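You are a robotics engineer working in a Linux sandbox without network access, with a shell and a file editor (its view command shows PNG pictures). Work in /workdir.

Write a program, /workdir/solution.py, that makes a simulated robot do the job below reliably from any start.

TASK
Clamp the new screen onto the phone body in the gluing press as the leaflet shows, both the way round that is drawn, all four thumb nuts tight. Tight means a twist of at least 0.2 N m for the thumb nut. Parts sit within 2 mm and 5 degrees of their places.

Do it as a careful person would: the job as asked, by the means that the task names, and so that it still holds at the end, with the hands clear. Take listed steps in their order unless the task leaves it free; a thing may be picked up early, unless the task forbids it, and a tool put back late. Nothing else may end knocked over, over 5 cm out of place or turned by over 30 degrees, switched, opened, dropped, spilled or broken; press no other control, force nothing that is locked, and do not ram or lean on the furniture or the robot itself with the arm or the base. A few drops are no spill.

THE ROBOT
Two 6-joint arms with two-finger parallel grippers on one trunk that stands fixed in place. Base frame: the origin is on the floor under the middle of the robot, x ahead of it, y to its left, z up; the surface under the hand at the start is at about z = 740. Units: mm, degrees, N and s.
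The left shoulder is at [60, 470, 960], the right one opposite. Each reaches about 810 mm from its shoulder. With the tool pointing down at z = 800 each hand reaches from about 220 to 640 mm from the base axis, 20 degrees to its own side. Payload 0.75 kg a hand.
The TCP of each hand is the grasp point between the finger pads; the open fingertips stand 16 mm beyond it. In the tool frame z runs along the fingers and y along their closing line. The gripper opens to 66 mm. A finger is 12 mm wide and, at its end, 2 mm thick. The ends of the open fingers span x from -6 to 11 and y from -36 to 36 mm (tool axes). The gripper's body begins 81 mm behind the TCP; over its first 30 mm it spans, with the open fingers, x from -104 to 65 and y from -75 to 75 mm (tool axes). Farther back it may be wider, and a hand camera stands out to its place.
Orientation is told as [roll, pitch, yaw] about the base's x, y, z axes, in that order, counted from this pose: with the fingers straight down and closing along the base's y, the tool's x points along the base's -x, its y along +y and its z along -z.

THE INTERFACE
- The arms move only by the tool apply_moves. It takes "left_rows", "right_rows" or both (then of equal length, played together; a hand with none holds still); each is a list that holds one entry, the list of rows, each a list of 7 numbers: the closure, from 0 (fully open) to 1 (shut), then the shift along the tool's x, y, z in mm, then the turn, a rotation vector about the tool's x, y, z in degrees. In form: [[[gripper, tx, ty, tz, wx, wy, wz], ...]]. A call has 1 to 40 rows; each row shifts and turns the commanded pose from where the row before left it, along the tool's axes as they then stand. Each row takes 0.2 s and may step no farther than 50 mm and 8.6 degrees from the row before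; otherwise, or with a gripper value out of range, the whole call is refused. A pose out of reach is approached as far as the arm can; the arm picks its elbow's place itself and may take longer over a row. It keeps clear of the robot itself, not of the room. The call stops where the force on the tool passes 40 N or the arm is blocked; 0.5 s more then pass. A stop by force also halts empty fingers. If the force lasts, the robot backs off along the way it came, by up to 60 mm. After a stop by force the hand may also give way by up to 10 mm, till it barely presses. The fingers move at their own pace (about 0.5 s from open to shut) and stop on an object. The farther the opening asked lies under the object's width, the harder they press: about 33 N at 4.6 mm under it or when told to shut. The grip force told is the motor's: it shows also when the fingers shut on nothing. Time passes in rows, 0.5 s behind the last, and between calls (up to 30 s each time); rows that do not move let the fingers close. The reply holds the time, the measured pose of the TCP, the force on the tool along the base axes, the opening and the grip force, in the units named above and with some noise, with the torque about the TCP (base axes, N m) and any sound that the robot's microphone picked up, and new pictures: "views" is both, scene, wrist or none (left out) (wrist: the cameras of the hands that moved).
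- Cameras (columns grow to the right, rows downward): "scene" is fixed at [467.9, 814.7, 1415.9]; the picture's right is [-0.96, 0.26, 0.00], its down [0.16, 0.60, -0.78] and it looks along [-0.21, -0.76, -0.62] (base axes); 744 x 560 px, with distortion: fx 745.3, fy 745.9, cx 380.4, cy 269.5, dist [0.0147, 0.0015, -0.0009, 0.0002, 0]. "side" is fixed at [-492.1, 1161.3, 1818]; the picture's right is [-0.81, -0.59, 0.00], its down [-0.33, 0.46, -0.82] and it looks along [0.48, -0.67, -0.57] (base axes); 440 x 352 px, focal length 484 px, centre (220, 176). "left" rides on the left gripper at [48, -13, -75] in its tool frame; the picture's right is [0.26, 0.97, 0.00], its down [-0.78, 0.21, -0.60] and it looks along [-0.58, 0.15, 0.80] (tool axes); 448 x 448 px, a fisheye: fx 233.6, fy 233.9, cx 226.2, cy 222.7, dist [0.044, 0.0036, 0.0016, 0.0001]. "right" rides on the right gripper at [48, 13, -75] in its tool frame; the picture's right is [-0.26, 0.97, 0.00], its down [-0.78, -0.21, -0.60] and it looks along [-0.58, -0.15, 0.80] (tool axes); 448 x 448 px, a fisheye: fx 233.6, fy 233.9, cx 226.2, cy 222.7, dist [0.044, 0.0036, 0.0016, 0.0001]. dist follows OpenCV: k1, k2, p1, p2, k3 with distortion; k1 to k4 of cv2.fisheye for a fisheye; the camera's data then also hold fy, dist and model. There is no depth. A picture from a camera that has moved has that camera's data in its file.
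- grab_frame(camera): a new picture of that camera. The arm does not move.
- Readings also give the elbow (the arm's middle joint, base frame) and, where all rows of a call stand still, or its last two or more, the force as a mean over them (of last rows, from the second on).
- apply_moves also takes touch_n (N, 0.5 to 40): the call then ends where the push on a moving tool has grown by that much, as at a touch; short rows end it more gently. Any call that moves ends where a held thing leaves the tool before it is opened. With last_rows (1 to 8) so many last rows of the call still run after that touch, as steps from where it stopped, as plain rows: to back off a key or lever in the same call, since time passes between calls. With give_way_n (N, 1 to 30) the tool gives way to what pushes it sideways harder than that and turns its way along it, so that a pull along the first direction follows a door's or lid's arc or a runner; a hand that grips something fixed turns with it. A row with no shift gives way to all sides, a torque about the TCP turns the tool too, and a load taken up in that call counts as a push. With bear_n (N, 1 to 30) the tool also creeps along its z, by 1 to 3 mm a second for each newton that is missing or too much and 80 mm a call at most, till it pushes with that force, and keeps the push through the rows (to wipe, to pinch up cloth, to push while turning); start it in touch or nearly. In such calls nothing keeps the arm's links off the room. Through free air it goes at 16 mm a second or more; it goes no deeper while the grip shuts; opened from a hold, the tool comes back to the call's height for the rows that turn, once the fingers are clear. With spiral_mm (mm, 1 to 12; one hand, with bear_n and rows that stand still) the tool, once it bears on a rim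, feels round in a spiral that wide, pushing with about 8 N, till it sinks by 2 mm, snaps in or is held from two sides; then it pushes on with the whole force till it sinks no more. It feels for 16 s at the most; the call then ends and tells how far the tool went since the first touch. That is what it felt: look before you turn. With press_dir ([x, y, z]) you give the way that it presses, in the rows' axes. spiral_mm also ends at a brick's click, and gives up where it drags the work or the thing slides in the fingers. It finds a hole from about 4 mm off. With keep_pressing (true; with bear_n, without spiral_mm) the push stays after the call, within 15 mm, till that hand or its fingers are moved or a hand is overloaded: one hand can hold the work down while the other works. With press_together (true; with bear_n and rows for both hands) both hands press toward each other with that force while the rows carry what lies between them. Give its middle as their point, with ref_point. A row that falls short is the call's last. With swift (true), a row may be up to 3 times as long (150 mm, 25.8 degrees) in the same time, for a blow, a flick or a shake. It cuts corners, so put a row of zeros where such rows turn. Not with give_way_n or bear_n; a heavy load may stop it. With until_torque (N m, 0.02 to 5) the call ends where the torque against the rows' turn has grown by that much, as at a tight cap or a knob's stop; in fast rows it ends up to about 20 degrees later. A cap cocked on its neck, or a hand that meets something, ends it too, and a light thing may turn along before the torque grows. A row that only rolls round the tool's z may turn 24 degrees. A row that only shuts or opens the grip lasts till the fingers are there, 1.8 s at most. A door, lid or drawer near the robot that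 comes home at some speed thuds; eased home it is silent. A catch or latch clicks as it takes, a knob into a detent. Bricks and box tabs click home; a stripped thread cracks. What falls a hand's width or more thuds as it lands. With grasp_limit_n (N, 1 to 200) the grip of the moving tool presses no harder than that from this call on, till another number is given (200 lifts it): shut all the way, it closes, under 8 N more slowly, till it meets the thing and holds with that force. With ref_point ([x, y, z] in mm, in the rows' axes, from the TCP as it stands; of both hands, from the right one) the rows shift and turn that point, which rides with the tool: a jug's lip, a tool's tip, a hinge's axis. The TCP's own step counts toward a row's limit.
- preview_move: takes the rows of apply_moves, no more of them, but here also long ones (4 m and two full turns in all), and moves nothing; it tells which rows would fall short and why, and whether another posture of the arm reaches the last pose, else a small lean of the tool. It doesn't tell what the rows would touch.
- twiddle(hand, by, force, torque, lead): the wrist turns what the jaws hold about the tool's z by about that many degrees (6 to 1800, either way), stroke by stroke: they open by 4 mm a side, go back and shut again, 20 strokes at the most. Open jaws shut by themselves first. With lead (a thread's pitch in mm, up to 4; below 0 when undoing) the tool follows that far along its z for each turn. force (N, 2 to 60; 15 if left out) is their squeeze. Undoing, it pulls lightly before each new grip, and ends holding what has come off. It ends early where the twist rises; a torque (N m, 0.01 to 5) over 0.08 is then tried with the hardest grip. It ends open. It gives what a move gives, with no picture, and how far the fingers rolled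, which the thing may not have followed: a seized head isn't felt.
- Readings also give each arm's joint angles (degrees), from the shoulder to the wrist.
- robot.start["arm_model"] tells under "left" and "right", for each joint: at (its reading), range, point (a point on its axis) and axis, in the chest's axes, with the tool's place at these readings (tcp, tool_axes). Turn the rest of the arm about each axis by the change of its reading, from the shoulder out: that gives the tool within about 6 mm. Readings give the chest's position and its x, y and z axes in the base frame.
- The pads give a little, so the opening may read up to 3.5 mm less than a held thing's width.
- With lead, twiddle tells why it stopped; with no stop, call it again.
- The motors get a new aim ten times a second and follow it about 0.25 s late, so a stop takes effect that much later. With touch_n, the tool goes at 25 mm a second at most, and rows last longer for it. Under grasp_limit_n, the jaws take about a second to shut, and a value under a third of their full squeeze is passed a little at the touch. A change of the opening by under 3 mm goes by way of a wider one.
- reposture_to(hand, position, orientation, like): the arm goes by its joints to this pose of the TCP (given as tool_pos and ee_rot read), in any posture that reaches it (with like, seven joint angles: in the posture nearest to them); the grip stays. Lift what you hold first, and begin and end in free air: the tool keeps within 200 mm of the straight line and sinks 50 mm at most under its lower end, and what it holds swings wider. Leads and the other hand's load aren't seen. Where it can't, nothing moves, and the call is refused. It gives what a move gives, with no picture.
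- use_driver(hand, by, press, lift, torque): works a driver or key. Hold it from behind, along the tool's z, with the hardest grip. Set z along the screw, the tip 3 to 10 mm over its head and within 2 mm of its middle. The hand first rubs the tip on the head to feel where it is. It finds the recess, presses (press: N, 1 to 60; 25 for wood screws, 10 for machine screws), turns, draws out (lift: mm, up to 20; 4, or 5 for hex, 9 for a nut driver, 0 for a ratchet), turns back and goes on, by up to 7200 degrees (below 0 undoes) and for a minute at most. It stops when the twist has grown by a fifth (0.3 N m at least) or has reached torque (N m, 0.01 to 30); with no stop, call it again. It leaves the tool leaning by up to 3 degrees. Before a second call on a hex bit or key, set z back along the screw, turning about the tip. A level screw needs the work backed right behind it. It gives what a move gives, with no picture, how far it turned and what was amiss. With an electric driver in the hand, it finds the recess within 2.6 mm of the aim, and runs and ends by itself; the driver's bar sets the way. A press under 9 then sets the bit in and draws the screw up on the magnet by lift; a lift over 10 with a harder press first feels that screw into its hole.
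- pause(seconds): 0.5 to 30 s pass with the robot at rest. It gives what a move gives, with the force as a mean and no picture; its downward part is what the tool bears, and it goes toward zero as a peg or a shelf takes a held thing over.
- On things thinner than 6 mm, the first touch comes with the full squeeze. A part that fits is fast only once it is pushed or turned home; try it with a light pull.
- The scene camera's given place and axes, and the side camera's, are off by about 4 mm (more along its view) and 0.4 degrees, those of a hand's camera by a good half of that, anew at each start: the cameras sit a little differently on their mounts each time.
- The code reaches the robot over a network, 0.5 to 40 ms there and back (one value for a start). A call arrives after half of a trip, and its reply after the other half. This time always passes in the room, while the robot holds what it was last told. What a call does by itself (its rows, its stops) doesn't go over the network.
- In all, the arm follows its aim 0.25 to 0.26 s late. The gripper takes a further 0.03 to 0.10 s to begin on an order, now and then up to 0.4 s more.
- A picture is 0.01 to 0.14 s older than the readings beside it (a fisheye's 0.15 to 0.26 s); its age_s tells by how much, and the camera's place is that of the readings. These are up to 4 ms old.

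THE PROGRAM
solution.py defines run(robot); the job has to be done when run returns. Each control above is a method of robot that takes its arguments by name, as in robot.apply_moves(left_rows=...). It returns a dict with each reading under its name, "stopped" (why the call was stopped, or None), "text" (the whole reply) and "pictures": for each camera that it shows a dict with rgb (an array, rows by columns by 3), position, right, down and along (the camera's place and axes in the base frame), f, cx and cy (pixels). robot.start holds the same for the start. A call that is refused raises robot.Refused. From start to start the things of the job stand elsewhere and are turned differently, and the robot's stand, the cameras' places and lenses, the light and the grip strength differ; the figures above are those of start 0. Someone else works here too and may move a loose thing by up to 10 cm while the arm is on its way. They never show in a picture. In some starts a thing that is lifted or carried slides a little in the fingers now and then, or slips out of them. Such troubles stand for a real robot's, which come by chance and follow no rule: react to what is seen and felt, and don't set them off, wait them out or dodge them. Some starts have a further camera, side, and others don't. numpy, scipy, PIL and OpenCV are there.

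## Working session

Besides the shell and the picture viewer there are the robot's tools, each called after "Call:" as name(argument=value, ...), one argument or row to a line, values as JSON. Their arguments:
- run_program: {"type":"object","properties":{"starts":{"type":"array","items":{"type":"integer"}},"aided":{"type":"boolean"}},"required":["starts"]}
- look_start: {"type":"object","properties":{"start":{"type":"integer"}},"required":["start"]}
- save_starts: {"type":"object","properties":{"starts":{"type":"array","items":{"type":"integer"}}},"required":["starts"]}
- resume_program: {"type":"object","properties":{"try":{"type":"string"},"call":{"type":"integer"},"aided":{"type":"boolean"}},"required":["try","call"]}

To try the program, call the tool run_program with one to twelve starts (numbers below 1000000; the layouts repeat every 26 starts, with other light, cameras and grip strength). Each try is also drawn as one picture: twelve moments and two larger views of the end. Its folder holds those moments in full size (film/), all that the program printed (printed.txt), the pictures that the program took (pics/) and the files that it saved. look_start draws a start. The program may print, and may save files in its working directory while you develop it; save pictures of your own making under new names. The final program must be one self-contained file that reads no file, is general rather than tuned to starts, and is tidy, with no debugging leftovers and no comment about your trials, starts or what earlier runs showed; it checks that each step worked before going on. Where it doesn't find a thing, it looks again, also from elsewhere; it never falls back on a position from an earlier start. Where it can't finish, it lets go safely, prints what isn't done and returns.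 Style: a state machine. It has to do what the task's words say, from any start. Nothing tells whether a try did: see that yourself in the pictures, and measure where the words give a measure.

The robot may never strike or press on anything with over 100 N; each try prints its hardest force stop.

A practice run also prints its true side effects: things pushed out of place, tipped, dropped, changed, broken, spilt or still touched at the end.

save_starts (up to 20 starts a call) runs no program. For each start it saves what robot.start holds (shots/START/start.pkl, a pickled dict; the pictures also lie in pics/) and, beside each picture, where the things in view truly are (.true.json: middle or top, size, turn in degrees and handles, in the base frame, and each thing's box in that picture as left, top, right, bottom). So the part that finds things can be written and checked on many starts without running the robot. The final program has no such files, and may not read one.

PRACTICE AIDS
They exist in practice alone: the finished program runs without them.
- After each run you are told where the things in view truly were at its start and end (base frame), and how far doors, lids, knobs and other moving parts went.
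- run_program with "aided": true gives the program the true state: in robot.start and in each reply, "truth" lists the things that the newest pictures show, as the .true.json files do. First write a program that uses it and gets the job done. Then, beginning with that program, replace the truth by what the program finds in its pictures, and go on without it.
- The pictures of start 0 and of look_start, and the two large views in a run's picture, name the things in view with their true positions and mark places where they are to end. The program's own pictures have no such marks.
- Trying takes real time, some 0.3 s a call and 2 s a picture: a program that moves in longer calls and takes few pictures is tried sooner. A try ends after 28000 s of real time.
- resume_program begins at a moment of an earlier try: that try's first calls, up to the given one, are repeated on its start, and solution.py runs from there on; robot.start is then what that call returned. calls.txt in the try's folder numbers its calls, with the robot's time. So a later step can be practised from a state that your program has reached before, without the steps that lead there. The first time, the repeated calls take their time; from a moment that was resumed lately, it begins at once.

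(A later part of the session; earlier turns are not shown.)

```bash
cd /workdir; cat src/i_job.py | sed -n 420,761p
```

```text
    def insert(self):
        """Bring the thing over its place, aim it by eye, and lower it."""
        plan, arm, bench = self.plan, self.arm, self.bench
        kind, planner, place = plan.thing.kind, self.planner(), bench.press @ plan.place.pose
        tool, cost = planner.best_hold(arm.side, kind, shifted(place, 3 * UP), self.hold, plan.width)
        if kind is NUT:
            tool = next(iter(planner.stroke(arm.side, shifted(place, 3 * UP), self.hold)), tool)
        if cost >= NEVER:
            self.setbacks += 1
            return self.lay_down
        seat, planned = shifted(inv(bench.press) @ tool @ self.hold, -3 * UP), self.hold
        goal = lambda z: shifted(bench.press @ seat @ inv(self.hold), (z - seat[2, 3]) * UP)
        self.travel(goal(kind.gate + 25), look=True)
        just_seen, self.press_sought = self.press_sought, False
        if not self.see_press(self.see_hold()) and not just_seen:
            return self.seek_press
        above = max(kind.gate, seat[2, 3] + 2) + 9
        for attempt in range(4):
            arm.move(within_reach(arm.side, goal(above), REACH + 3), speed=60, look=True)
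            self.see_press(self.see_hold())
            if self.rolled() and self.setbacks < 6:
                self.setbacks += 1
                return self.lay_down
            if np.linalg.norm(motion_of(inv(planned) @ self.hold)[3:5]) > 12 * DEG or stretch(arm.side, goal(kind.gate)) > REACH + 2:
                break
            stray = arm.aim(goal(kind.gate), self.hold[:3, 3], 1.0, *((2.0, 2.0) if kind.small else (1.2, 0.6)), least=1.5)
            if stray < 1.5 + attempt / 2 and (self.catch_thread(goal(kind.gate), 1.5 + attempt) if kind is NUT
                                              else self.sink(goal, seat[2, 3])):
                note("   seated", arm.miss(goal(seat[2, 3]), self.hold[:3, 3]))  # DEV
                return self.release
            note("   not in", arm.miss(goal(kind.gate), self.hold[:3, 3]))  # DEV
            arm.move(within_reach(arm.side, goal(above + 10), REACH + 3), speed=60)
        self.setbacks += 1
        return self.insert if self.setbacks % 2 and self.setbacks < self.PATIENCE else self.lay_down

    def sink(self, goal, seat):
        """Work the held thing down to its seat, or till the fingertips touch; goal gives the tool's pose for a height."""
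        arm, kind, foot = self.arm, self.plan.thing.kind, self.hold[:3, 3]
        lowest = seat + max(0, self.overhang())
        coax = lambda T, slack: arm.lower(T, foot, slack) or (arm.feel(T, foot, slack) and arm.lower(T, foot, slack))
        if kind.gate - lowest < 5 and not kind.small:
            arm.lower(goal(lowest - 2), foot, push=3)
            self.see_press(self.see_hold())
            miss = arm.miss(goal(lowest), self.hold[:3, 3])
            self.jolt()
            return np.hypot(*miss[:2]) < 1.2 + self.setbacks / 8 and abs(miss[5]) < 1.2
        home = coax(goal(max(kind.gate - 4, lowest)), 1.0)
        if home:
            if kind.gate - lowest > 10:
                arm.move(goal(lowest + 3), speed=30, free=False)
            arm.lower(goal(lowest - 2), foot, push=5)
            home = self.washer_on() if kind is WASHER else arm.miss(goal(lowest), foot)[2] > -1.8 or coax(goal(lowest), 1.8)
        self.jolt()
        return home

    def washer_on(self):
        """Whether the held washer is round its stud; one that has caught on the tip swings or slides in the fingers."""
        self.see_press(self.see_hold())
        T = inv(self.bench.press @ self.plan.place.pose) @ self.arm.tool @ self.hold
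        note("   washer at", T[:3, 3], lean_of(T) / DEG, self.hold_clear)  # DEV
        return T[2, 3] < 8.5 and lean_of(T) < 15 * DEG

    def catch_thread(self, start, wobble):
        """Set the held nut on its stud, turn it on while circling it ever wider, and try it with a light pull."""
        arm, foot = self.arm, self.hold[:3, 3]
        self.jolt()
        if arm.lower(shifted(start, -5 * UP), foot) or arm.miss(start, foot)[2] < -7:
            return False
        stroke = self.planner().stroke(arm.side, start @ self.hold, self.hold)
        radii = wobble * np.sin(np.linspace(0, np.pi, len(stroke)))
        arm.trace([swung(shifted(T, -5 * UP), r * np.array([np.cos(0.8 * k), np.sin(0.8 * k), 0]))
                   for k, (T, r) in enumerate(zip(stroke, radii))], free=False)
        note("   first stroke", len(stroke), arm.miss(start, self.hold[:3, 3])[:3], arm.twist)  # DEV
        turned = arm.tool
        for _ in range(2):
            arm.rise(12, free=False)
            risen = arm.tool[2, 3] - min(turned[2, 3], start[2, 3])
            note("   pulled up", risen, arm.opening, arm.burden)  # DEV
            caught = risen < 2 or arm.burden > self.CAUGHT
            if caught or risen > 7:
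                break
        self.jolt(3)
        if not self.gripping(NUT_WIDTH):
            raise Trouble("the thumb nut has left the fingers")
        if caught:
            arm.lower(turned, foot, slack=2, push=12)
        return caught

    def release(self):
        """Let go of the thing in its place."""
        self.let_go(self.plan.width, look=True)
        return self.check

    def seating(self, place, heights=None):
        """How far a part lies from its place (shift and turn), or None if the present picture does not show it there."""
        kind, view = place.kind, self.see()
        heights = heights or ((4, 7, 10) if kind is NUT else (0, 3, 6, 9))
        self.see_press(view, place)
        press = self.world.expect(view, "press")[0]
        X0 = press @ place.pose
        view = view.without(press, POSTS if kind not in (WASHER, NUT) else STUD_ENDS * (kind is WASHER), 1)
        view.either_way = kind is WASHER
        model, play = washer_in_shade if kind is WASHER else kind, 2 if kind.period else 0.8
        fit = view.fit(model, X0, spread(play, play, 4, 1.5, 1.5, 3 if kind.period else 0.01),
                       view.search(model, [X0], lattice(1.5 * play, play * 0.75, heights)), (4, 3, 2, 2))
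        trace(view, "check", kind, fit, motion_of(inv(X0) @ fit.X))  # DEV
        if fit.share < 0.5 or fit.count < 18:
            return None
        off, level = motion_of(inv(X0) @ fit.X), [0, 1, 5]
        if abs(off[2]) < 2.5 and not kind.small:
            off[level] = np.linalg.solve(fit.info[np.ix_(level, level)] + np.eye(3), (fit.info @ off)[level])
        return off

    def accept(self, place, off):
        """Count a part as placed if it lies no farther than this from its place; tells whether it does."""
        unguided = place.kind is PAD and place.pose[2, 3] > BASE_TOP
        if (off is None or np.hypot(*off[:2]) > (1.6 if unguided else 2.5) or np.linalg.norm(off[3:]) > 4 * DEG
                or off[2] > {NUT: 11, WASHER: 6, BLOCK: 3.5}.get(place.kind, 2.5)):
            return False
        self.bench.placed[place] = Thing(place.kind, place.pose @ motion(off * (1, 1, 0, 0, 0, 1) * unguided))
        self.setbacks = self.surveys = 0
        return True

    def check(self):
        """See that the thing sits in its place, from elsewhere too if need be."""
        place, arm, bench, seen = self.plan.place, self.arm, self.bench, None
        for look, aside in enumerate(((0, 0), (-20, 15), (10, -30))):
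            if place.kind is WASHER and look == 1:
                self.tamp(place)
            elif look:
                self.look_from(shifted(arm.tool @ pose(p=(*aside, 0)), 10 * UP))
            off = self.seating(place)
            if self.accept(place, off):
                return self.choose
            seen = seen if off is None and not place.kind.small else off
        if seen is None:
            self.lost = Thing(place.kind, bench.press @ place.pose)
            return self.seek
        self.setbacks += 1
        bench.loose.append(Thing(place.kind, bench.press @ place.pose @ motion(seen), fallen=True, misplaced=True))
        return self.choose

    def tamp(self, place):
        """Press down a washer that may hang on its stud's tip, with a fingertip on either side of the stud."""
        arm = self.arm
        top = carry(self.bench.press @ place.pose, (0, 0, 3.8))
        goal = shifted(arm.tool, top - carry(arm.tool, TIP))
        arm.jaws(13)
        arm.move(shifted(goal, 24 * UP), speed=60)
        arm.aim(shifted(goal, 8 * UP), TIP, across=1.2)
        arm.lower(goal, TIP, push=8)
        self.jolt()
        self.let_go(self.plan.width, look=True)

    # ------------------------------------------------------------ the nuts

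    def straddle(self):
        """Bring the open fingers round the nut; gives its stroke in the press's frame, and its height over its seat."""
        bench = self.bench
        side, hold, stroke = self.planner(self.nut).best_stroke(bench.press @ self.nut.pose, self.arm.side)
        note("   stroke of", len(stroke), side, "lean %.0f" % (lean_of(hold) / DEG), self.nut.pose[:2, 3])  # DEV
        if len(stroke) < 3:
            raise Trouble("the thumb nut is out of reach")
        stroke = inv(bench.press) @ stroke
        self.use(side)
        self.arm.closure = 1 - gape(NUT_WIDTH) / WIDE
        self.travel(shifted(bench.press @ stroke[0], 32 * UP), look=True)
        height = self.nut_height((0, 3, 6, 9), 0 if self.nut in self.snug else 4)
        self.come_round(shifted(bench.press @ stroke[0], height * UP))
        return stroke, height

    def nut_height(self, heights, otherwise):
        off = self.seating(self.nut, heights)
        return max(otherwise if off is None else off[2], 0)

    def grip_nut(self, squeeze, height):
        """Close on the nut; gives its pose in the tool's frame, where the fingers have centred it."""
        self.jolt()
        self.arm.jaws(0, squeeze)
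        if not self.gripping(NUT_WIDTH):
            raise Trouble("the fingers missed the thumb nut")
        hold = inv(self.arm.tool) @ shifted(self.bench.press @ self.nut.pose, height * UP)
        note("   grip", self.arm.opening, carry(hold, (0, 0, 9)))  # DEV
        return shifted(hold, -carry(hold, (0, 0, 9)) * (0, 1, 0))

    def screw(self):
        """Run the nut down its stud with a light grip, stroke by stroke, till it is snug or is seen to stay at its seat."""
        stroke, height = self.straddle()
        arm, arc = self.arm, (len(stroke) - 1) * NOTCH
        notches = np.arange(len(stroke))[::-3 if lean_of(stroke[0]) < 5 * DEG else -2][::-1]
        at = lambda k: shifted(self.bench.press @ stroke[k], height * UP)
        at_seat = 0.0
        for _ in range(int(11 * 2 * np.pi / arc) + 1):
            hold = self.grip_nut(12, height)
            turns = [arm.tool @ hold @ pose(rz(-a), -PITCH * a / (2 * np.pi) * UP) @ inv(hold) for a in notches * NOTCH]
            if arm.trace(turns, free=False, swift=True, until_torque=self.SNUG) or arm.twist > self.SNUG:
                break
            note("   turned", arm.twist, arm.lag() / DEG, arm.miss(turns[-1], TIP)[:3])  # DEV
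            height = max(height - PITCH * arc / (2 * np.pi), 0)
            arm.relax()
            arm.jaws(gape(NUT_WIDTH))
            arm.trace([at(k) for k in (*notches[::-1], 0)], free=False, swift=True, look=True)
            height = self.nut_height((height - 1.5, height + 1.5), height)
            at_seat = (at_seat + arc) * (height < 0.2)
            if at_seat > 3 * np.pi:
                break
            miss = arm.miss(at(0), TIP)
            note("   back", height, miss)  # DEV
            if miss[2] > 4:
                self.come_round(at(0))
            elif np.hypot(*miss[:2]) > 2.5 or miss[2] < -2.5:
                arm.aim(at(0), TIP, across=1.8, lean=2.5, yaw=4)
                arm.lower(at(0), TIP, slack=1.5, push=5)
        else:
            raise Trouble("the thumb nut does not come to its seat")
        note("   snug", arm.twist, joints(arm.side, arm.read)[5] / DEG)  # DEV
        self.let_go(NUT_WIDTH, look=True)
        if self.nut_height((0, 3, 6), height) < 3.5:
            self.snug.append(self.nut)
        else:
            self.setbacks += 1
        arm.get_in_step()
        return self.choose

    def tighten(self):
        """Turn the nut on in small steps with the hardest grip, till the wrist feels that it is tight."""
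        self.tried.append(self.nut)
        stroke, _ = self.straddle()
        arm, turned, firm = self.arm, 0.0, 0
        hold = self.grip_nut(NUT.squeeze, 0)
        while firm < 5 and turned < min((len(stroke) - 1) * NOTCH, 120 * DEG):
            step = np.clip((self.AIMED + 0.03 - arm.twist) / 0.12, 1, 4) * DEG
            arm.send([arm.command @ hold @ pose(rz(-step)) @ inv(hold)])
            note("   tighten %.1f" % (turned / DEG), arm.twist, arm.lag() / DEG, joints(arm.side, arm.read)[5] / DEG, arm.opening)  # DEV
            turned, firm = turned + step, firm + (arm.twist > self.TIGHT) + 2 * (arm.twist > self.AIMED)
        twist = arm.twist
        self.let_go(NUT_WIDTH)
        if firm >= 5:
            self.tight.append(self.nut)
            self.setbacks = 0
        else:
            self.setbacks += 0.5
            if twist < self.SNUG:
                self.snug.remove(self.nut)
        return self.choose

    # ------------------------------------------------------------ when something went wrong

    def seek(self):
        """Look for a thing that fell, was moved or lies askew, round where it last was."""
        bench, lost = self.bench, self.lost
        self.setbacks += 1
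        close = [(10, 15, 810), (10, -15, 810)] * lost.kind.small
        for dx, dy, z in close + [(-90, 0, 885), (-50, 60, 885), (-110, -70, 885)]:
            view, _ = self.look_from(hand_at(max(lost.pose[0, 3] + dx, 230), lost.pose[1, 3] + dy, z))
            if bench.gather(view, [lost.kind], RAISED, lost.pose, (dx, dy, z) in close):
                break
        self.shortlist()
        return self.choose

    def inspect(self):
        """Look closely at a thing for which no carry was found; a flat part may lie hemmed in on the bare table."""
        thing, (x, y) = self.plan.thing, self.plan.thing.pose[:2, 3]
        self.setbacks += 1
        self.use("left" if y > 0 else "right")
        view, _ = self.look_from(hand_at(max(x - 40, 230), y, 825))
        find = self.bench.locate(view, thing)
        if not find:
            return self.survey
        self.bench.adopt(view, "thing", find)
        thing.pose = self.world.pose["thing"]
        note("   inspected", thing.pose[:3, 3], yaw_of(thing.pose) / DEG)  # DEV
        if self.best_plan(thing).cost < NEVER:
            return self.choose
        on_table = thing.kind in (PAD, BODY, SCREEN) and thing.pose[2, 3] < TABLE + 6
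        return self.shove if on_table and np.isinf(self.planner(thing).takes(thing.kind, thing.pose)).all() else self.survey

    def shove(self):
        """Push a flat part along its length, to where the fingers have room beside it."""
        thing, kind = self.plan.thing, self.plan.thing.kind
        cost, side, start, push = self.planner(thing).best_shove(kind, thing.pose)
        note("shove", cost, side, push, thing.pose[:3, 3])  # DEV
        if cost >= NEVER:
            return self.survey
        self.use(side)
        arm = self.arm
        arm.closure = 1 - gape(FORK) / WIDE
        self.travel(shifted(start, 35 * UP), look=True)
        self.see_press(self.see())
        self.come_round(start)
        arm.lower(shifted(start, -8 * UP), TIP, push=2)
        arm.move(shifted(arm.tool, push + (BEHIND - 6) * unit(push) - 2 * UP), speed=40, free=False)
        note("   shoved", arm.tool[:3, 3], start[:3, 3])  # DEV
        arm.move(shifted(arm.tool, 4 * UP - 8 * unit(push)), speed=40, free=False)
        arm.rise(40)
        self.jolt()
        thing.pose = shifted(thing.pose, push)
        return self.choose

    def seek_press(self):
        """With a part in hand, look for the press from higher up; it may have been moved."""
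        self.setbacks += 1
        x, y = self.bench.press[:2, 3]
        for dx, dy in ((-110, 0), (-110, 70), (-110, -70)):
            self.press_sought = self.look_from(hand_at(x + dx, y + dy, 915, 5))[1]
            if self.press_sought:
                return self.insert if self.setbacks < self.PATIENCE else self.lay_down
        return self.lay_down

    def recover(self):
        """Come clear, and go on with what the hand still holds, or look for what it has let go or lost on its way."""
        arm = self.arm
        self.mishaps[arm.side].append(arm.tool)
        self.jolt()
        if self.hold is not None:
            kind = self.plan.thing.kind
            back = (arm.set_out - arm.read)[:3, 3] * (1, 1, 0)
            self.lost = Thing(kind, shifted(arm.tool @ self.hold, min(0.75 * np.linalg.norm(back), 90) * unit(back)))
            arm.jaws(0, kind.squeeze)
            if self.gripping(self.plan.width) and self.setbacks < self.PATIENCE + 2:
                self.come_clear(30)
                return self.insert if self.plan.place and self.setbacks < self.PATIENCE else self.lay_down
        lost, self.hold = self.hold is not None, None
        arm.jaws(max(arm.opening + 13, WIDE * (1 - arm.closure)))
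        self.come_clear(40)
        over_place = lost and self.plan.place and apart(self.lost.pose, self.bench.press @ self.plan.place.pose) < 8
        if over_place or self.stopped_in in (self.release, self.check):
            return self.check
        return self.seek if lost else self.choose

    def come_clear(self, height):
        with contextlib.suppress(Trouble):
            self.arm.rise(min(height, max(960 - self.arm.tool[2, 3], 0)))
        self.arm.get_in_step()

    def finish(self):
        """Take both hands clear."""
        self.use(None)


def run(robot):
    Job(robot).run()
```

```bash
cd /workdir; cat src/h_plan.py; cat dev.py
```

```text
# ---------------------------------------------------------------- choosing grasps and ways

NEVER = 1000.0
NOTCH = 7.5 * DEG
LEANS = np.array([0] + [sign * lean for lean in (7, 14, 21, 27, 33, 39, 45, 57, 69, 135) for sign in (1, -1)]) * DEG
FORK, BEHIND = 12, 16   # to push a flat part, the fingers open as for this width and come down so far behind its end
STEEP = 50 * DEG    # a grasp that leans more suits only a nut, to draw it out or to right it


def slab(xs, ys, zs, gap=9):
    axes = [np.linspace(lo, hi, int((hi - lo) / gap) + 2) for lo, hi in (xs, ys)]
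    return np.array(list(itertools.product(*axes, zs)))


def wireframe(pieces, gap):
    """Points along all the edges of convex pieces."""
    return np.vstack([Shape([piece], gap, 0).edges.point for piece in pieces] + list(pieces))


FINGER = np.vstack([wireframe(FINGER_PIECES[:1], 5), wireframe(FINGER_PIECES[1:], 12)])
PALM = np.vstack([slab((-22, 22), (-75, 75), (-78,)), slab((-104, 0), (-28, 28), (-81,)), slab((0, 68), (-32, 32), (-72,)),
                  slab((-125, 70), (-30, 30), (-125,), 30), slab((-22, 22), (-75, 75), (-105,), 25),
                  ring(55, -160, 12), ring(55, -200, 12)])


def hand_points(opening):
    return np.vstack([(FINGER + (0, opening / 2, 0)) * (1, s, 1) for s in (1, -1)] + [PALM])


def gape(width):
    """How far the fingers open round a thing of this width."""
    return min(width + 13, WIDE)


def clearance(heights, poses, points):
    """For each pose, the least height of these points over the map."""
    p = points @ poses[:, :3, :3].transpose(0, 2, 1) + poses[:, None, :3, 3]
    spots = cells(p)
    return (p[..., 2] - heights[spots[..., 1], spots[..., 0]]).min(1)


@functools.lru_cache(None)
def grasps(kind):
    """The tool's pose in the thing's frame for each grip and lean, and the widths."""
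    low, high = kind.band
    poses = []
    for (x, y, yaw, *_), lean in itertools.product(kind.grips, LEANS):
        sin, cos = np.abs([np.sin(lean), np.cos(lean)])
        depth = ((high - low) / 2 - (1 if kind is WASHER else 5) * sin) / cos if cos > np.cos(STEEP) else 5
        R = rz(yaw * DEG) @ ry(lean) @ DOWN
        poses.append(pose(R, (x, y, (low + high) / 2) - R @ (TIP - (1.5 * (kind is NUT), 0, depth))))
    return np.array(poses), np.repeat([grip[3] for grip in kind.grips], len(LEANS))


class Planner:
    """Judges tool poses against the arms' reach, a map of heights, and the poses where an arm came to grief."""

    def __init__(self, world, heights, mishaps):
        self.world, self.mishaps = world, mishaps
        self.tight, self.roomy = grown(heights, 1), grown(heights, 4)

    def cost(self, side, poses, widths, floor, give=0):
        """What speaks against each of these tool poses: lean, stretch, joints near their ends and lack of room.

        As a last resort, the hand may use up so much (give) of the map's margins.
        """
        cost = np.full(len(poses), np.inf)
        q = joints(side, poses) - self.world.error[side][:6]
        far = stretch(side, poses)
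        able = ((far < REACH) & (np.abs(q / DEG - (0, 0, 90, 0, 65, 0)) < (170, 69.5, 85, 100, 53, 165)).all(1)
                & (-poses[:, 2, 2] > np.cos(STEEP)) & ((poses[:, 2, :3] @ PALM.T).min(1) + poses[:, 2, 3] > TABLE))
        for width in np.unique(widths[able]):
            k = np.flatnonzero(able & (widths == width))
            points = hand_points(gape(width))
            tight, roomy = (clearance(np.where(h > floor + 1, h, 0), poses[k], points) for h in (self.tight, self.roomy))
            cramped = np.where(tight < 1 - give, np.inf, (tight < 1) * (25 - 3 * tight) + 1.5 * np.clip(1 - roomy / 10, 0, 1))
            cost[k] = (cramped + (lean_of(poses[k]) / (20 * DEG)) ** 2 + (q[k, 5] / (200 * DEG)) ** 2
                       + np.clip((far[k] - REACH + 20) / 12, 0, 2) ** 2)
        for T in self.mishaps[side]:
            cost += 2 * ((np.hypot(*(poses[:, :2, 3] - T[:2, 3]).T) < 25) & (np.abs(poses[:, :3, :3] - T[:3, :3]).max((1, 2)) < 0.35))
        return cost + np.clip((q[:, [1, 2, 4]] / DEG - (64.5, 128, 25)) / (1.5, 5, -2), 0, None).sum(1)

    def floor(self, kind, T):
        """The height of what a thing at T rests on."""
        low, (column, row) = carry(T, kind.corners)[:, 2].min(), cells(T[:3, 3])
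        return self.tight[row, column] if low < self.tight[row, column] < low + 8 else low

    def reaches(self, kind, T, give=0):
        """The cost of the tool's pose in each grasp of a thing at T, for each arm."""
        poses, widths = grasps(kind)
        return np.array([self.cost(side, T @ poses, widths, self.floor(kind, T), give) for side in HANDS])

    def takes(self, kind, T):
        """The cost of each grasp for picking up a thing at T; on a round one, the fingers had best close level."""
        steep = np.where(np.abs(LEANS) < STEEP, 0, 3 if kind is NUT else np.inf)
        slant = 100 * (T @ grasps(kind)[0])[:, 2, 1] ** 2 * (kind.period == 0)
        return self.reaches(kind, T, 6) + slant + np.add.outer([grip[4] for grip in kind.grips], steep).ravel()

    def puts(self, kind, T):
        """The cost of each grasp for setting a thing down at T, turned as suits best."""
        if kind.period:
            return np.min([self.reaches(kind, T @ A) for A in kind.alike()], axis=0)
        costs = self.reaches(kind, T).reshape(2, -1, len(LEANS))
        cramped = 8 / np.maximum(np.isfinite(costs).sum(1), 1) * (kind is NUT)
        return np.tile(costs.min(1) + cramped, len(kind.grips))

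    def best_hold(self, side, kind, T, hold, width):
        """The tool pose that sets a held thing down at T, and its cost."""
        poses = np.array([T @ A @ inv(hold) for A in kind.alike()])
        cost = self.cost(side, poses, np.full(len(poses), width), self.floor(kind, T))
        return poses[cost.argmin()], cost.min()

    def best_shove(self, kind, T):
        """The cost, arm, first tool pose and shift of the push that best frees a thing at T; none goes to the table's edge."""
        poses, floor = grasps(kind)[0][:2 * len(LEANS)], self.floor(kind, T)
        T, nose = pose(rz(yaw_of(T)), (*T[:2, 3], floor)), kind.corners[:, 0].max()
        ways = [(np.inf, None, None, None)]
        for length in (-95, -70, -45, 45, 70, 95):
            push = length * T[:3, 0]
            path = np.array([shifted(T, part * push) for part in np.linspace(0, 1, 5)])
            if unit(push)[0] > -0.35 and clearance(self.tight, path, slab((-nose, nose), (-12, 12), (2,))).min() > 0:
                behind = pose(p=(-np.sign(length) * (nose + BEHIND), 0, 0)) @ poses
                after = self.takes(kind, path[-1]).min() + abs(length) / 25
                for side in HANDS:
                    costs = np.max([self.cost(side, S @ behind, np.full(len(poses), FORK), floor) for S in path], 0)
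                    ways.append((costs.min() + after, side, T @ behind[costs.argmin()], push))
        return min(ways, key=lambda way: way[0])

    def stroke(self, side, T, hold):
        """The longest run of tool poses that turns a nut at T clockwise, each a notch on from the last."""
        poses = np.array([T @ pose(rz(-a)) @ inv(hold) for a in np.arange(0, 2 * np.pi - 0.01, NOTCH)])
        able = np.isfinite(self.cost(side, poses, np.full(len(poses), NUT_WIDTH), TABLE + 47))
        able, poses = (np.roll(v, -joints(side, poses)[:, 5].argmin(), 0) for v in (able, poses))
        runs = [list(run) for ok, run in itertools.groupby(range(len(poses)), able.__getitem__) if ok]
        return poses[max(runs, key=len, default=[])]

    def best_stroke(self, T, at_work):
        """The arm and hold that turn a nut at T farthest for their lean, and that stroke; the arm at work is preferred."""
        holds = [inv(grasp) for grasp in grasps(NUT)[0][:(np.abs(LEANS) < STEEP).sum()]]
        return max(((side, hold, self.stroke(side, T, hold)) for side in HANDS for hold in holds),
                   key=lambda way: (len(way[2]) - 1) * (1.2 if way[0] == at_work else 1) / (1 + (lean_of(way[1]) / (25 * DEG)) ** 2))

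    def route(self, side, start, goal, points, via=()):
        """Poses that lead up, across (via these spots) and down to the goal with these points of the tool in the clear."""
        for z in np.arange(min(start[2, 3], goal[2, 3]), 1000, 6):
            a, b = (within_reach(side, shifted(T, max(0, z - T[2, 3]) * UP), REACH + 3) for T in (start, goal))
            middle = way(side, a, b, 2)[0]
            bends = [pose(middle[:3, :3], (*spot, middle[2, 3])) for spot in via]
            across = [T for ends in zip([a] + bends, bends + [b]) for T in way(side, *ends, 24)]
            if clearance(self.roomy, np.array([a, *across]), points).min() > 12:
                break
        return [a] * int(a[2, 3] > start[2, 3] + 1) + bends + [b] * int(b[2, 3] > goal[2, 3] + 1) + [goal]


# ======== development hooks
import pickle, time, os
np.set_printoptions(precision=2, suppress=True, linewidth=200)
_DEV = {"n": 0, "clock": 0.0, "t0": time.process_time()}


def _part(name):
    k = 0
    while os.path.exists(name + (str(k) if k else "")) and os.path.getsize(name + (str(k) if k else "")) > 30e6:
        k += 1
    return name + (str(k) if k else "")


def note(*a, detail=False, show=False):
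    s = "%d %.0fs " % (_DEV["n"], _DEV["clock"]) + " ".join("%.2f" % x if isinstance(x, float) else str(x) for x in a)
    with open("notes.txt", "a") as f:
        f.write(s + "\n")
    if show:
        print(s)


def keep(tag, **data):
    with open("keep.pkl", "ab") as f:
        pickle.dump((tag, _DEV["n"], data), f)


def trace(view, tag, kind, fit, extra=None):
    if tag != "find":
        note("   " + tag, kind.name, "%.2f" % fit.share, fit.count, extra / [1, 1, 1, DEG, DEG, DEG])
    keep("trace", what=tag, kind=kind.name, side=view.side, share=fit.share, count=fit.count, extra=extra, X=fit.X,
         marks=getattr(fit, "debug", (np.zeros((0, 2)), []))[:2])


import io, zlib, base64


def _named():
    named = {"kind " + k.name: k for k in PARTS + (PRESS,)}
    named.update({"place %d %d" % (i, j): p for i, step in enumerate(_ALL_STEPS) for j, p in enumerate(step)})
    named.update({"class " + c.__name__: c for c in (World, Bench, Arm, Thing, Plan, Leaflet)})
    return named


def snapshot(job, state):
    note("STATE", state.__name__)
    ids = {id(v): k for k, v in _named().items()}
    ids[id(job.arms["left"].robot)] = "robot"

    class P(pickle.Pickler):
        def persistent_id(self, o):
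            if isinstance(o, dict) and "pictures" in o and "text" in o:
                return "reply"
            if getattr(o, "__name__", "") == "<lambda>" or isinstance(getattr(o, "__self__", None), Job):
                return "lambda"
            return ids.get(id(o))
    f = io.BytesIO()
    P(f).dump(vars(job))
    with open(_part("snap.pkl"), "ab") as g:
        pickle.dump((_DEV["n"], state.__name__, zlib.compress(f.getvalue())), g)


def thaw(job, blob):
    named = dict(_named(), **{"lambda": None}, robot=job.arms["left"].robot, reply=job.arms["left"].robot.start)

    class U(pickle.Unpickler):
        def persistent_load(self, k):
            return named[k]
    vars(job).update(U(io.BytesIO(zlib.decompress(blob))).load())


def restore(job):
    pass


class Logged:
    def __init__(self, robot):
        self._r = robot
        self.start = robot.start
        self.Refused = robot.Refused
        self._log("start", {}, robot.start)

    def _log(self, name, kw, o):
        d = {k: v for k, v in o.items() if k != "pictures"}
        d["pictures"] = {k: dict({a: b for a, b in p.items() if a != "rgb"}, png=cv2.imencode(".png", p["rgb"])[1]) for k, p in o["pictures"].items()}
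        d["call"] = (name, kw)
        _DEV["clock"] = o.get("clock", _DEV["clock"])
        with open(_part("log.pkl"), "ab") as f:
            pickle.dump(d, f)

    def __getattr__(self, name):
        def call(**kw):
            o = getattr(self._r, name)(**kw)
            _DEV["n"] += 1
            self._log(name, kw, o)
            return o
        return call


_run = run


def run(robot):
    try:
        _run(Logged(robot))
    finally:
        print("cpu %.0f s" % (time.process_time() - _DEV["t0"]))
```

```bash
cd /workdir; cat src/g_arm.py; ls runs | grep '^030'; d=$(ls -d runs/030_*163*); grep -n "STATE tighten" $d/notes.txt | head -40 | tr '\n' ' '
```

```text
# ---------------------------------------------------------------- moving an arm

def way(side, start, goal, n):
    """Poses that ease in and out along the straight way, or by the joints where the wrist would come near to flipping."""
    s = np.arange(1, n + 1) / n
    s = 0.3 * s + 0.7 * s * s * (3 - 2 * s)
    by_joints = joints(side, start) + np.outer(s, joints(side, goal) - joints(side, start))
    poses = []
    for part, q in zip(s, by_joints):
        T = pose(turn_onto(start[:3, 2], unit(start[:3, 2] * (1 - part) + goal[:3, 2] * part)) @ start[:3, :3],
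                 start[:3, 3] * (1 - part) + goal[:3, 3] * part)
        T = within_reach(side, T, REACH + 5)
        poses.append(T @ pose(rz(q[5] - joints(side, T)[5])))
    return poses if joints(side, np.array(poses))[:, 4].min() > 10 * DEG else [forward(side, q)[0] for q in by_joints]


class Arm:
    """One arm.  Its joints sag and stick, so each command is led by what the joint has been seen to lag."""
    SAG = np.array([0.0, -1.1, -0.3, 0.0, -0.1, 0.0]) * DEG
    STICK = np.array([0.16, 0.75, 0.35, 0.08, 0.08, 0.08]) * DEG
    CAUTION = np.array([0.5, 0.0, 4.0, 0.3, 0.3, 0.05]) / DEG
    ENDS = np.array([174, 69.5, 177, 173, 125, 173]) * DEG
    SENSES = {"left": (-1, 1, 1, -1, 1, -1), "right": (1, 1, 1, 1, 1, 1)}   # how the robot counts each joint

    def __init__(self, robot, side, world):
        self.robot, self.side, self.world = robot, side, world
        self.sag, self.stick = self.SAG, self.STICK.copy()
        self.closure = 0.0
        self.take(robot.start)
        self.command = self.set_out = self.read
        self.in_step = False

    @property
    def tool(self):
        return self.world.true(self.side, self.read)

    @property
    def twist(self):
        """The torque (N m) against a clockwise roll of the tool."""
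        return -np.dot(self.reply[self.side + "_moment"], self.read[:3, 2])

    @property
    def burden(self):
        """The force (N) that holds the tool down."""
        return -self.reply[self.side + "_contact_force"][2]

    def take(self, reply):
        self.reply = reply
        self.read = read_pose(self.side, reply)
        self.opening = reply[self.side + "_opening"]
        self.world.travel(self.side, self.read)

    def get_in_step(self):
        """In free air, make the commanded pose and the posture known again."""
        if not self.in_step:
            rpy = Rotation.from_matrix(self.command[:3, :3] @ DOWN).as_euler("xyz", degrees=True)
            posture = np.insert(joints(self.side, self.command) * self.SENSES[self.side], 2, 0) / DEG
            with contextlib.suppress(self.robot.Refused):
                self.take(self.robot.reposture_to(hand=self.side, position=self.command[:3, 3].tolist(),
                                                  orientation=rpy.tolist(), like=posture.tolist()))
                self.in_step = True

    def send(self, poses, look=False, **options):
        """Command these poses in turn; tells whether a torque, or the grip slipping under it, ended the move."""
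        rows, last, scale = [], self.command, 3 if options.get("swift") else 1
        self.set_out = self.read
        for T in poses:
            step = motion_of(inv(last) @ T)
            n = int(max(np.linalg.norm(step[:3]) / 48, np.linalg.norm(step[3:]) / (8.4 * DEG)) / scale) + 1
            for k in range(1, n + 1):
                here = last @ motion(step * k / n)
                move = motion_of(inv(rows[-1][0] if rows else last) @ here)
                rows.append((here, [self.closure, *move[:3].tolist(), *(move[3:] / DEG).tolist()]))
            last = T
        for first in range(0, len(rows), 40):
            batch = rows[first:first + 40]
            views = "wrist" if look and first + 40 >= len(rows) else "none"
            try:
                self.take(self.robot.apply_moves(**{self.side + "_rows": [[row for _, row in batch]]}, views=views, **options))
            except self.robot.Refused as refusal:
                raise Trouble(f"a move of the {self.side} arm was refused: {refusal}") from None
            self.command, stopped = batch[-1][0], self.reply["stopped"]
            if stopped or "out of reach" in self.reply["text"]:
                self.command, self.in_step = self.posed(joints(self.side, self.read) + self.sag), False
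                note("   stopped", stopped or [l for l in self.reply["text"].split("\n") if "out of reach" in l])  # DEV
                if stopped and "until_torque" in options and ("torque grew" in stopped or "left the tool" in stopped):
                    return True
                raise Trouble(f"the {self.side} arm was stopped: {stopped or 'out of reach'}")
        return False

    def posed(self, q):
        """The command for these joint angles, kept short of their ends."""
        return forward(self.side, np.clip(q, -self.ENDS, self.ENDS))[0]

    def lag(self):
        return joints(self.side, self.command) - joints(self.side, self.read)

    def trace(self, poses, look=False, free=True, **options):
        """Pass through these poses, one a row; free tells that they end out of touch."""
        side = self.side
        first, lead = joints(side, self.read), self.lag()
        anchor, heading, commands = first.copy(), np.zeros(6), []
        for T in poses:
            q = self.world.reading(side, T)
            moved = np.abs(q - anchor) > 0.15 * DEG
            heading[moved], anchor[moved] = np.sign(q - anchor)[moved], q[moved]
            lead = np.where(heading == 0, np.clip(lead, self.sag - self.stick, self.sag + self.stick),
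                            self.sag + heading * self.stick)
            commands.append(self.posed(q + lead))
        ended = self.send(commands + commands[-1:] * look, look, **options)
        if free and self.in_step:
            off = self.lag() - self.sag
            slid = (np.abs(q - first) > 1.2 * DEG) & (heading == np.sign(q - first))
            error = off - np.where(slid, heading * self.stick, np.clip(off, -self.stick, self.stick))
            error = np.clip(error, -DEG, DEG)
            self.sag = np.clip(self.sag + 0.4 * error, self.SAG - 2 * DEG, self.SAG + 2 * DEG)
            self.stick[1] = np.clip(self.stick[1] + 0.25 * error[1] * heading[1] * slid[1], 0.5 * DEG, 1.1 * DEG)
        return ended

    def move(self, *goals, speed=220.0, look=False, free=True):
        """Go by these poses at no more than speed (mm/s)."""
        start, poses = self.tool, []
        for goal in goals:
            swing = np.linalg.norm(turn_vector(start[:3, :3].T @ goal[:3, :3]))
            swing = max(swing, *np.abs(joints(self.side, goal) - joints(self.side, start))[3:])
            n = int(1.35 * max(np.linalg.norm(goal[:3, 3] - start[:3, 3]) / (0.2 * speed), swing / (8 * DEG))) + 1
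            poses += way(self.side, start, goal, n)
            start = goal
        self.trace(poses, look, free)

    def rise(self, height, **options):
        self.move(within_reach(self.side, shifted(self.tool, height * UP), REACH + 3), speed=80, **options)

    def miss(self, goal, point):
        """The shift of a point of the tool and the turn (mm, degrees; the room's axes) that are left to the goal."""
        tool = self.tool
        return np.r_[carry(goal, point) - carry(tool, point), turn_vector(goal[:3, :3] @ tool[:3, :3].T) / DEG]

    def leverage(self, point):
        """How each joint shifts a point of the tool and turns the tool, in the units of miss."""
        R, J = self.tool[:3, :3], forward(self.side, joints(self.side, self.read))[1]
        return np.vstack([R @ (J[:3] + np.cross(J[3:].T, point).T), R @ J[3:] / DEG])

    def step_joints(self, step):
        """Turn the joints by these small angles; those with none keep their command."""
        q, old = joints(self.side, self.read), joints(self.side, self.command)
        sliding = q + step + self.sag + np.sign(step) * (self.stick - 0.05 * DEG)
        new = np.where(step > 0, np.maximum(old + 0.7 * step, sliding), np.minimum(old + 0.7 * step, sliding))
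        new = np.where(step == 0, old, new)
        self.send([self.posed((old + new) / 2), self.posed(new)])

    def aim(self, goal, point, across, lean=2.0, yaw=1.0, least=-np.inf, tries=4):
        """Correct till the shoulder alone, lowering the tool, would bring the point within these bounds of the goal.

        It ends early with less than the least height left.  Gives the miss as a multiple of the bounds.
        """
        bounds = np.array([across, across, 0.1, lean, lean, yaw])
        for attempt in range(tries + 1):
            J, miss = self.leverage(point), self.miss(goal, point)
            left = (miss - J[:, 1] * miss[2] / J[2, 1]) / bounds
            worst = max(np.hypot(*left[:2]), np.hypot(*left[3:5]), abs(left[5]))
            note("   aim", attempt, left * bounds, "height %.1f" % -miss[2])  # DEV
            if worst <= 1 or attempt == tries or -miss[2] < least:
                return worst
            J = J / bounds[:, None]
            step = np.linalg.lstsq(np.vstack([J, np.diag(self.CAUTION)]), np.r_[miss / bounds, np.zeros(6)], rcond=None)[0]
            step[np.linalg.norm(J[[0, 1, 3, 4, 5]], axis=0) * np.abs(step) < 0.25] = 0
            step[1] = 0
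            self.step_joints(step * (0.7 if attempt else 0.9))

    def lower(self, goal, point, slack=0.7, push=7.0):
        """Lower the point to the goal's height by the shoulder; tells whether it got there before being held up.

        It is held up when the command has gone on by push (mm) without it.
        """
        pushed, left = 0.0, -self.miss(goal, point)[2]
        for _ in range(12):
            note("   lower: left %.1f pushed %.1f" % (left, pushed), self.miss(goal, point)[:2])  # DEV
            if left <= slack or pushed >= push:
                break
            step = np.clip(0.85 * left, 2.0 + pushed / 2, 4.0)
            self.step_joints(np.array([0, -step / self.leverage(point)[2, 1], 0, 0, 0, 0]))
            sank = left + self.miss(goal, point)[2]
            left, pushed = left - sank, 0.0 if sank > 0.6 * step else pushed + step - sank
        return left <= slack

    def feel(self, goal, point, slack):
        """While bearing down, circle the point ever wider round the goal till it sinks; tells whether it did."""
        J, start = self.leverage(point)[[0, 1, 5], 3:], self.miss(goal, point)
        centre = np.r_[joints(self.side, self.command)[:3], (joints(self.side, self.read) + self.sag)[3:]]
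        command = lambda *off: self.posed(centre + np.r_[0, 0, 0, np.linalg.solve(J, start[[0, 1, 5]] + off)])
        for rows in np.arange(40).reshape(4, 10):
            self.send([command((1.5 + k / 8) * np.cos(k), (1.5 + k / 8) * np.sin(k), 1.3 * np.sin(0.57 * k)) for k in rows])
            height = self.miss(goal, point)[2]
            note("   feel", self.miss(goal, point))  # DEV
            if height > min(start[2] + 2.0, -slack):
                break
        self.send([command(0, 0, 0)])
        return self.miss(goal, point)[2] > min(start[2] + 1.5, -slack)

    def relax(self):
        """Stop pushing, no more than the hand needs to stay where it is when it lets go."""
        off, play = self.lag() - self.sag, self.stick + np.array([0.15, 0.8, 0.8, 0.3, 0.3, 0.3]) * DEG
        if (np.abs(off) > play).any():
            self.send([self.posed(joints(self.side, self.read) + self.sag + np.clip(off, -play, play))])

    def jaws(self, opening, squeeze=200.0):
        """Open or shut to this width, pressing no harder than squeeze (N)."""
        self.closure = float(np.clip(1 - opening / WIDE, 0, 1))
        self.send([self.command], grasp_limit_n=squeeze)

    def view(self):
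        """The hand camera's picture of the present moment."""
        if self.side not in self.reply["pictures"]:
            self.take({**self.reply, "pictures": self.robot.grab_frame(camera=self.side)["pictures"]})
        return View(self.side, self.reply)
030_start153
030_start154
030_start155
030_start158
030_start159
030_start160
030_start161
030_start163
030_start164
030_start165
030_start170
030_start174
1364:990 1572s STATE tighten 1418:1040 1617s STATE tighten 1445:1065 1646s STATE tighten 1485:1103 1678s STATE tighten 1525:1138 1710s STATE tighten 1594:1200 1766s STATE tighten 1615:1219 1787s STATE tighten 1632:1234 1802s STATE tighten 1651:1250 1820s STATE tighten 1731:1322 1884s STATE tighten 1811:1394 1955s STATE tighten 1870:1447 2000s STATE tighten 1899:1469 2026s STATE tighten 1956:1521 2070s STATE tighten 2017:1577 2122s STATE tighten 2047:1602 2148s STATE tighten 2091:1642 2181s STATE tighten 2159:1702 2240s STATE tighten 2211:1750 2279s STATE tighten 2283:1813 2340s STATE tighten 2336:1861 2381s STATE tighten 2393:1913 2429s STATE tighten 2452:1966 2477s STATE tighten 2500:2012 2517s STATE tighten 2545:2053 2554s STATE tighten 2596:2102 2596s STATE tighten 2646:2148 2637s STATE tighten 2698:2196 2680s STATE tighten 2803:2287 2776s STATE tighten 2851:2331 2817s STATE tighten 2898:2374 2857s STATE tighten 2944:2416 2895s STATE tighten 2998:2465 2941s STATE tighten 3048:2512 2983s STATE tighten 3120:2575 3045s STATE tighten 
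```

```bash
cd /workdir; cat t146.py t147.py; grep -n "NUT" src/e_kinds.py | head
```

```text
import glob,re,sys
for f in sorted(glob.glob('runs/%s/notes.txt'%sys.argv[1])):
    out=[];cur=None
    for l in open(f):
        if 'STATE' in l:
            if cur and cur['t']: out.append('%s%s%d:%.2f/%d%s'%(cur['nut'],cur['arm'],cur['lean'],cur['t'][-1],cur['a'],'!' if cur['bad'] else ''))
            cur=dict(t=[],bad=False,nut='',arm='',lean=0,a=0) if 'STATE tighten' in l else None
        elif cur is not None:
            m=re.search(r'stroke of (\d+) (\w+) lean (\d+) \[\s*(\S+)\s+(\S+)\s*\]',l)
            if m: cur.update(arm=m.group(2)[0].upper(),lean=int(m.group(3)),nut='abcd'[(float(m.group(4))<0)*2+(float(m.group(5))<0)])
            m=re.search(r' tighten (\S+) (\S+)',l)
            if m: cur['t'].append(float(m.group(2)));cur['a']=float(m.group(1))
            if 'TROUBLE' in l: cur['bad']=True
    print(f[14:17],' '.join(out))
exec(open('fw.py').read())
for r,ns in (('030_start163',(990,1577,2102)),('030_start161',(0,)),('030_start170',(0,)),('030_start153',(0,))):
    S=[s for s in snaps(r) if s[1]=='tighten']
    with open(f'runs/{r}/log.pkl','rb') as f: L0=unpack(pickle.load(f))
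    for n in ns:
        s=[s for s in S if s[0]>=n][0];rr=_R();rr.start=L0;J=Job(rr);thaw(J,s[2]);P=J.planner(J.nut);T=J.bench.press@J.nut.pose
        holds=[inv(g) for g in grasps(NUT)[0][:(np.abs(LEANS)<STEEP).sum()]]
        print(r[4:],s[0],T[:2,3].round(),' '.join('%s%d:%d'%(side[0],a/DEG,len(st)) for side in HANDS for a,h in zip(LEANS,holds) for st in [P.stroke(side,T,h)] if len(st)>1))
59:NUT_WIDTH, PITCH = 26.5, 1.25
99:NUT = Kind(
102:    "brass", (280, 1100), 0, 743, STUD_TOP, all_round(NUT_WIDTH), (3.5, 14.2))
103:PARTS = (BLOCK, PAD, BODY, SCREEN, PLATE, WASHER, NUT)
141:    [Thing(NUT, pose(p=(*stud, 47))) for stud in STUDS],
```

```bash
cd /workdir; python t146.py '030_*'; f=runs/030_start163/notes.txt; sed -n 1525,1650p $f | grep -v "lower\|aim" | cut -c1-130 | awk 'NR<=40 || NR%3==0' | head -80
```

```text
153 aL14:0.32/10 dL0:0.30/26 cL0:0.31/38 bL0:0.37/8 aL21:0.37/19 dL0:0.35/30 cL0:0.34/4 bL0:0.40/3
154 aL0:0.32/24 dL0:0.31/7 cL0:0.32/28 bL0:0.36/13 aL0:0.39/27 dL0:0.36/6 cL0:0.33/33 bL0:0.42/14
155 aR7:0.39/15 dL0:0.36/16 cL0:0.35/26 bR0:0.36/6 aR7:0.36/16 dL0:0.38/17 cL0:0.40/29 bR0:0.42/3
158 aL14:0.35/28 dL0:0.33/7 cL0:0.35/27 bL0:0.33/19 aL14:0.36/23 dL0:0.35/3 cL0:0.35/31 bL0:0.38/21
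159 aR0:0.36/4 dL0:0.41/9 cL0:0.28/29 bR0:0.32/8 aR0:0.36/3 dL0:0.44/13 cL0:0.35/5 bR0:0.41/2
160 aR21:0.32/5 dL0:0.35/8 cL0:0.35/18 bR0:0.37/8 aR21:0.34/38 dL0:0.35/9 cL0:0.41/22 bR0:0.34/8
161 aR27:0.34/13 dL0:0.36/13 cL0:0.32/23 bR7:0.31/41 aR27:0.36/7 dL0:0.37/15 cL0:0.38/22 bR7:0.38/2
163 aL27:-0.19/85! dL0:0.29/20 cL0:0.37/46 bL14:0.32/24 aL27:0.01/80 dL0:0.37/18 cL0:0.36/5 bL14:0.38/6 aL27:-0.03/81 aL27:0.04/87 aL27:-0.12/77! aL27:-0.03/76! aL27:0.01/81! aL21:0.33/11 aL27:-0.11/73! aL27:-0.02/81 aL27:-0.30/79! aL27:-0.00/80 aL27:-0.06/77! aL27:-0.04/77! aL27:-0.01/69! aL27:0.18/74 aL27:0.03/71! aL27:0.18/73 aL33:-0.07/82! aL33:-0.01/86! aL33:0.09/89 aL33:-0.08/77! aL33:-0.06/75! aL33:-0.04/74! aL33:-0.04/77! aL27:0.29/59 aL33:-0.13/74 aL33:-0.05/72
164 aL0:0.36/22 dL7:0.06/119 cL0:0.32/21 bL0:0.30/9 aL0:0.36/23 dL7:0.34/17 cL0:0.35/22 bL0:0.36/3 dL7:0.29/22
165 aL14:0.32/31 dL0:0.38/4 cL0:0.37/4 bL0:0.36/3 aL14:0.42/33 dL0:0.35/2 cL0:0.39/3 bL0:0.38/2
170 aR27:0.37/16 dL0:0.29/16 cL21:0.34/44 bR0:0.41/4 aR21:0.36/9 dL0:0.36/17 cL21:0.35/4 bR0:0.48/2
174 aR7:0.04/119 dL0:0.30/6 cL0:0.29/10 bR0:0.38/38 aR7:0.39/38 dL0:0.41/4 cL0:0.36/7 bR0:0.34/4 aR7:0.39/28
1138 1710s STATE tighten
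1138 1710s    stroke of 12 left lean 27 [92.  34.3]
1139 1711s    follow press 0.87 114 [-0.25  3.12 -0.1   0.54  0.03 -0.59]
1139 1711s    check thumb nut 0.92 68 [ 0.79  0.16  0.19 -0.4   0.4  -0.  ]
1144 1716s    grip 24.20 [ 0.75 -0.04 11.36]
1145 1717s    tighten 0.0 0.28 [ 0.3  -0.74  0.04 -0.55 -0.68  2.14] -53.05 24.30
1146 1718s    tighten 2.8 0.25 [ 0.21 -0.55 -0.35 -0.33 -0.28  2.13] -52.05 24.30
1147 1718s    tighten 3.8 0.24 [ 0.29 -0.6  -0.34 -0.62 -0.29  2.54] -51.39 24.80
1148 1719s    tighten 4.8 0.21 [ 0.22 -0.72 -0.13 -0.38 -0.35  2.01] -49.69 24.60
1149 1720s    tighten 6.0 0.18 [ 0.26 -0.71 -0.32 -0.57 -0.02  1.83] -47.99 24.70
1150 1721s    tighten 7.4 0.22 [ 0.2  -0.94  0.14 -0.27 -0.36  1.97] -46.29 24.80
1151 1722s    tighten 9.1 0.18 [ 0.22 -1.09  0.34 -0.45 -0.43  1.63] -44.40 25.20
1152 1722s    tighten 10.5 0.19 [ 0.18 -1.31  0.84 -0.17 -0.82  1.78] -42.59 25.40
1153 1723s    tighten 12.1 0.23 [ 0.21 -1.12  0.3  -0.39 -0.31  1.8 ] -40.69 25.50
1154 1724s    tighten 13.7 0.19 [ 0.25 -1.28  0.55 -0.52 -0.53  1.68] -39.04 25.60
1155 1725s    tighten 15.0 0.19 [ 0.17 -1.26  0.51 -0.15 -0.41  1.52] -36.93 25.70
1156 1725s    tighten 16.5 0.19 [ 0.23 -1.1   0.06 -0.44 -0.01  1.59] -34.95 25.80
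1157 1726s    tighten 18.1 0.21 [ 0.16 -1.3   0.5   0.05 -0.38  1.07] -32.29 25.80
1158 1727s    tighten 19.7 0.16 [ 0.27 -1.32  0.43 -0.45 -0.32  1.67] -30.92 26.20
1159 1728s    tighten 21.2 0.11 [ 0.3  -1.34  0.43 -0.43 -0.36  1.16] -27.92 26.20
1160 1728s    tighten 23.0 0.12 [ 0.3  -1.06 -0.33 -0.52  0.48  1.4 ] -24.93 26.10
1161 1729s    tighten 25.2 0.05 [ 0.29 -1.33  0.29 -0.21 -0.29  0.96] -21.34 25.80
1162 1730s    tighten 27.4 0.06 [ 0.3  -1.42  0.39 -0.23 -0.35  1.01] -17.28 25.70
1163 1731s    tighten 30.1 0.07 [ 0.25 -1.47  0.38 -0.   -0.21  0.85] -13.07 25.70
1164 1731s    tighten 32.8 0.07 [ 0.38 -1.51  0.45 -0.44 -0.14  1.11] -9.24 25.40
1165 1732s    tighten 35.4 0.08 [ 0.35 -1.32 -0.07 -0.31  0.57  0.93] -4.96 25.20
1166 1733s    tighten 38.0 0.00 [ 0.34 -1.32 -0.08 -0.14  0.52  0.75] -0.82 24.80
1167 1734s    tighten 40.4 -0.05 [ 0.38 -1.15 -0.51 -0.19  0.96  0.48] 4.45 24.50
1168 1734s    tighten 43.6 0.07 [ 0.41 -1.02 -0.76 -0.3   0.96  1.04] 9.55 24.40
1169 1735s    tighten 47.1 0.12 [ 0.44 -0.84 -1.1  -0.09  1.01  1.31] 13.34 24.50
1170 1736s    tighten 49.8 0.20 [ 0.44 -0.68 -1.38 -0.2   1.05  1.65] 16.28 24.50
1171 1737s    tighten 51.9 0.20 [ 0.41 -0.73 -1.2  -0.11  0.67  1.65] 18.59 24.70
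1172 1738s    tighten 53.4 0.18 [ 0.39 -0.53 -1.68  0.07  1.08  1.53] 20.93 24.80
1173 1738s    tighten 54.9 0.17 [ 0.4  -0.45 -1.83  0.03  1.15  1.74] 23.13 24.80
1174 1739s    tighten 56.5 0.20 [ 0.34 -0.47 -1.74  0.16  0.8   1.15] 26.21 25.20
1175 1740s    tighten 58.3 0.16 [ 0.36 -0.45 -1.76  0.    0.71  1.27] 28.25 25.50
1176 1741s    tighten 59.8 0.20 [ 0.4  -0.48 -1.66 -0.18  0.58  1.41] 30.63 25.50
1177 1741s    tighten 61.6 0.20 [ 0.39 -0.32 -2.02 -0.15  0.86  1.34] 32.73 26.00
1178 1742s    tighten 63.2 0.12 [ 0.34 -0.83 -0.92 -0.12 -0.18  0.96] 35.08 26.10
1179 1743s    tighten 64.6 0.19 [ 0.41 -0.52 -1.58 -0.33  0.4   1.28] 37.51 26.00
1181 1744s    tighten 68.4 0.09 [ 0.4  -0.43 -1.81 -0.29  0.59  0.96] 41.98 26.00
1184 1746s    tighten 75.0 0.04 [ 0.45 -0.86 -0.88 -0.62 -0.14  0.7 ] 50.48 25.90
1189 1751s STATE choose
1190 1756s    follow press 0.86 106 [-1.47 -1.38 -0.84  0.22 -0.11 -0.39]
1197 1763s    stopped stopped in row 3 (left hand): the torque grew by the amount asked; the commanded pose is now the measured on
1199 1765s    check thumb nut 0.91 67 [ 0.74  0.12  0.02 -0.61  0.29 -0.  ]
1200 1766s    stroke of 44 left lean 0 [-92.  -34.3]
1206 1777s    grip 25.80 [3.42 0.15 9.76]
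1209 1779s    tighten 6.0 -0.01 [-0.03 -0.39 -0.3   0.26 -0.05 -0.23] -149.72 24.50
1212 1782s    tighten 14.5 0.24 [-0.01 -0.39 -0.26  0.17 -0.26  1.82] -145.35 24.40
1215 1784s    tighten 17.8 0.35 [-0.05 -0.37 -0.32  0.25 -0.2   2.42] -142.81 24.30
1219 1787s STATE tighten
1220 1789s    check thumb nut 0.77 57 [-0.11 -0.18  0.12 -0.02  0.    0.  ]
1228 1796s    tighten 2.5 0.31 [-0.07 -0.25 -0.48  0.16  0.15  2.13] -160.61 24.30
1231 1799s    tighten 5.5 0.36 [-0.05 -0.28 -0.43  0.11  0.14  2.37] -157.84 24.70
1234 1802s    stroke of 18 left lean 14 [ 92.  -34.3]
1242 1813s    grip 24.30 [-0.29 -1.12 12.44]
1245 1815s    tighten 4.7 0.33 [ 0.13 -0.82  0.21 -0.45 -0.39  2.25] -62.95 24.30
1250 1820s STATE choose
```

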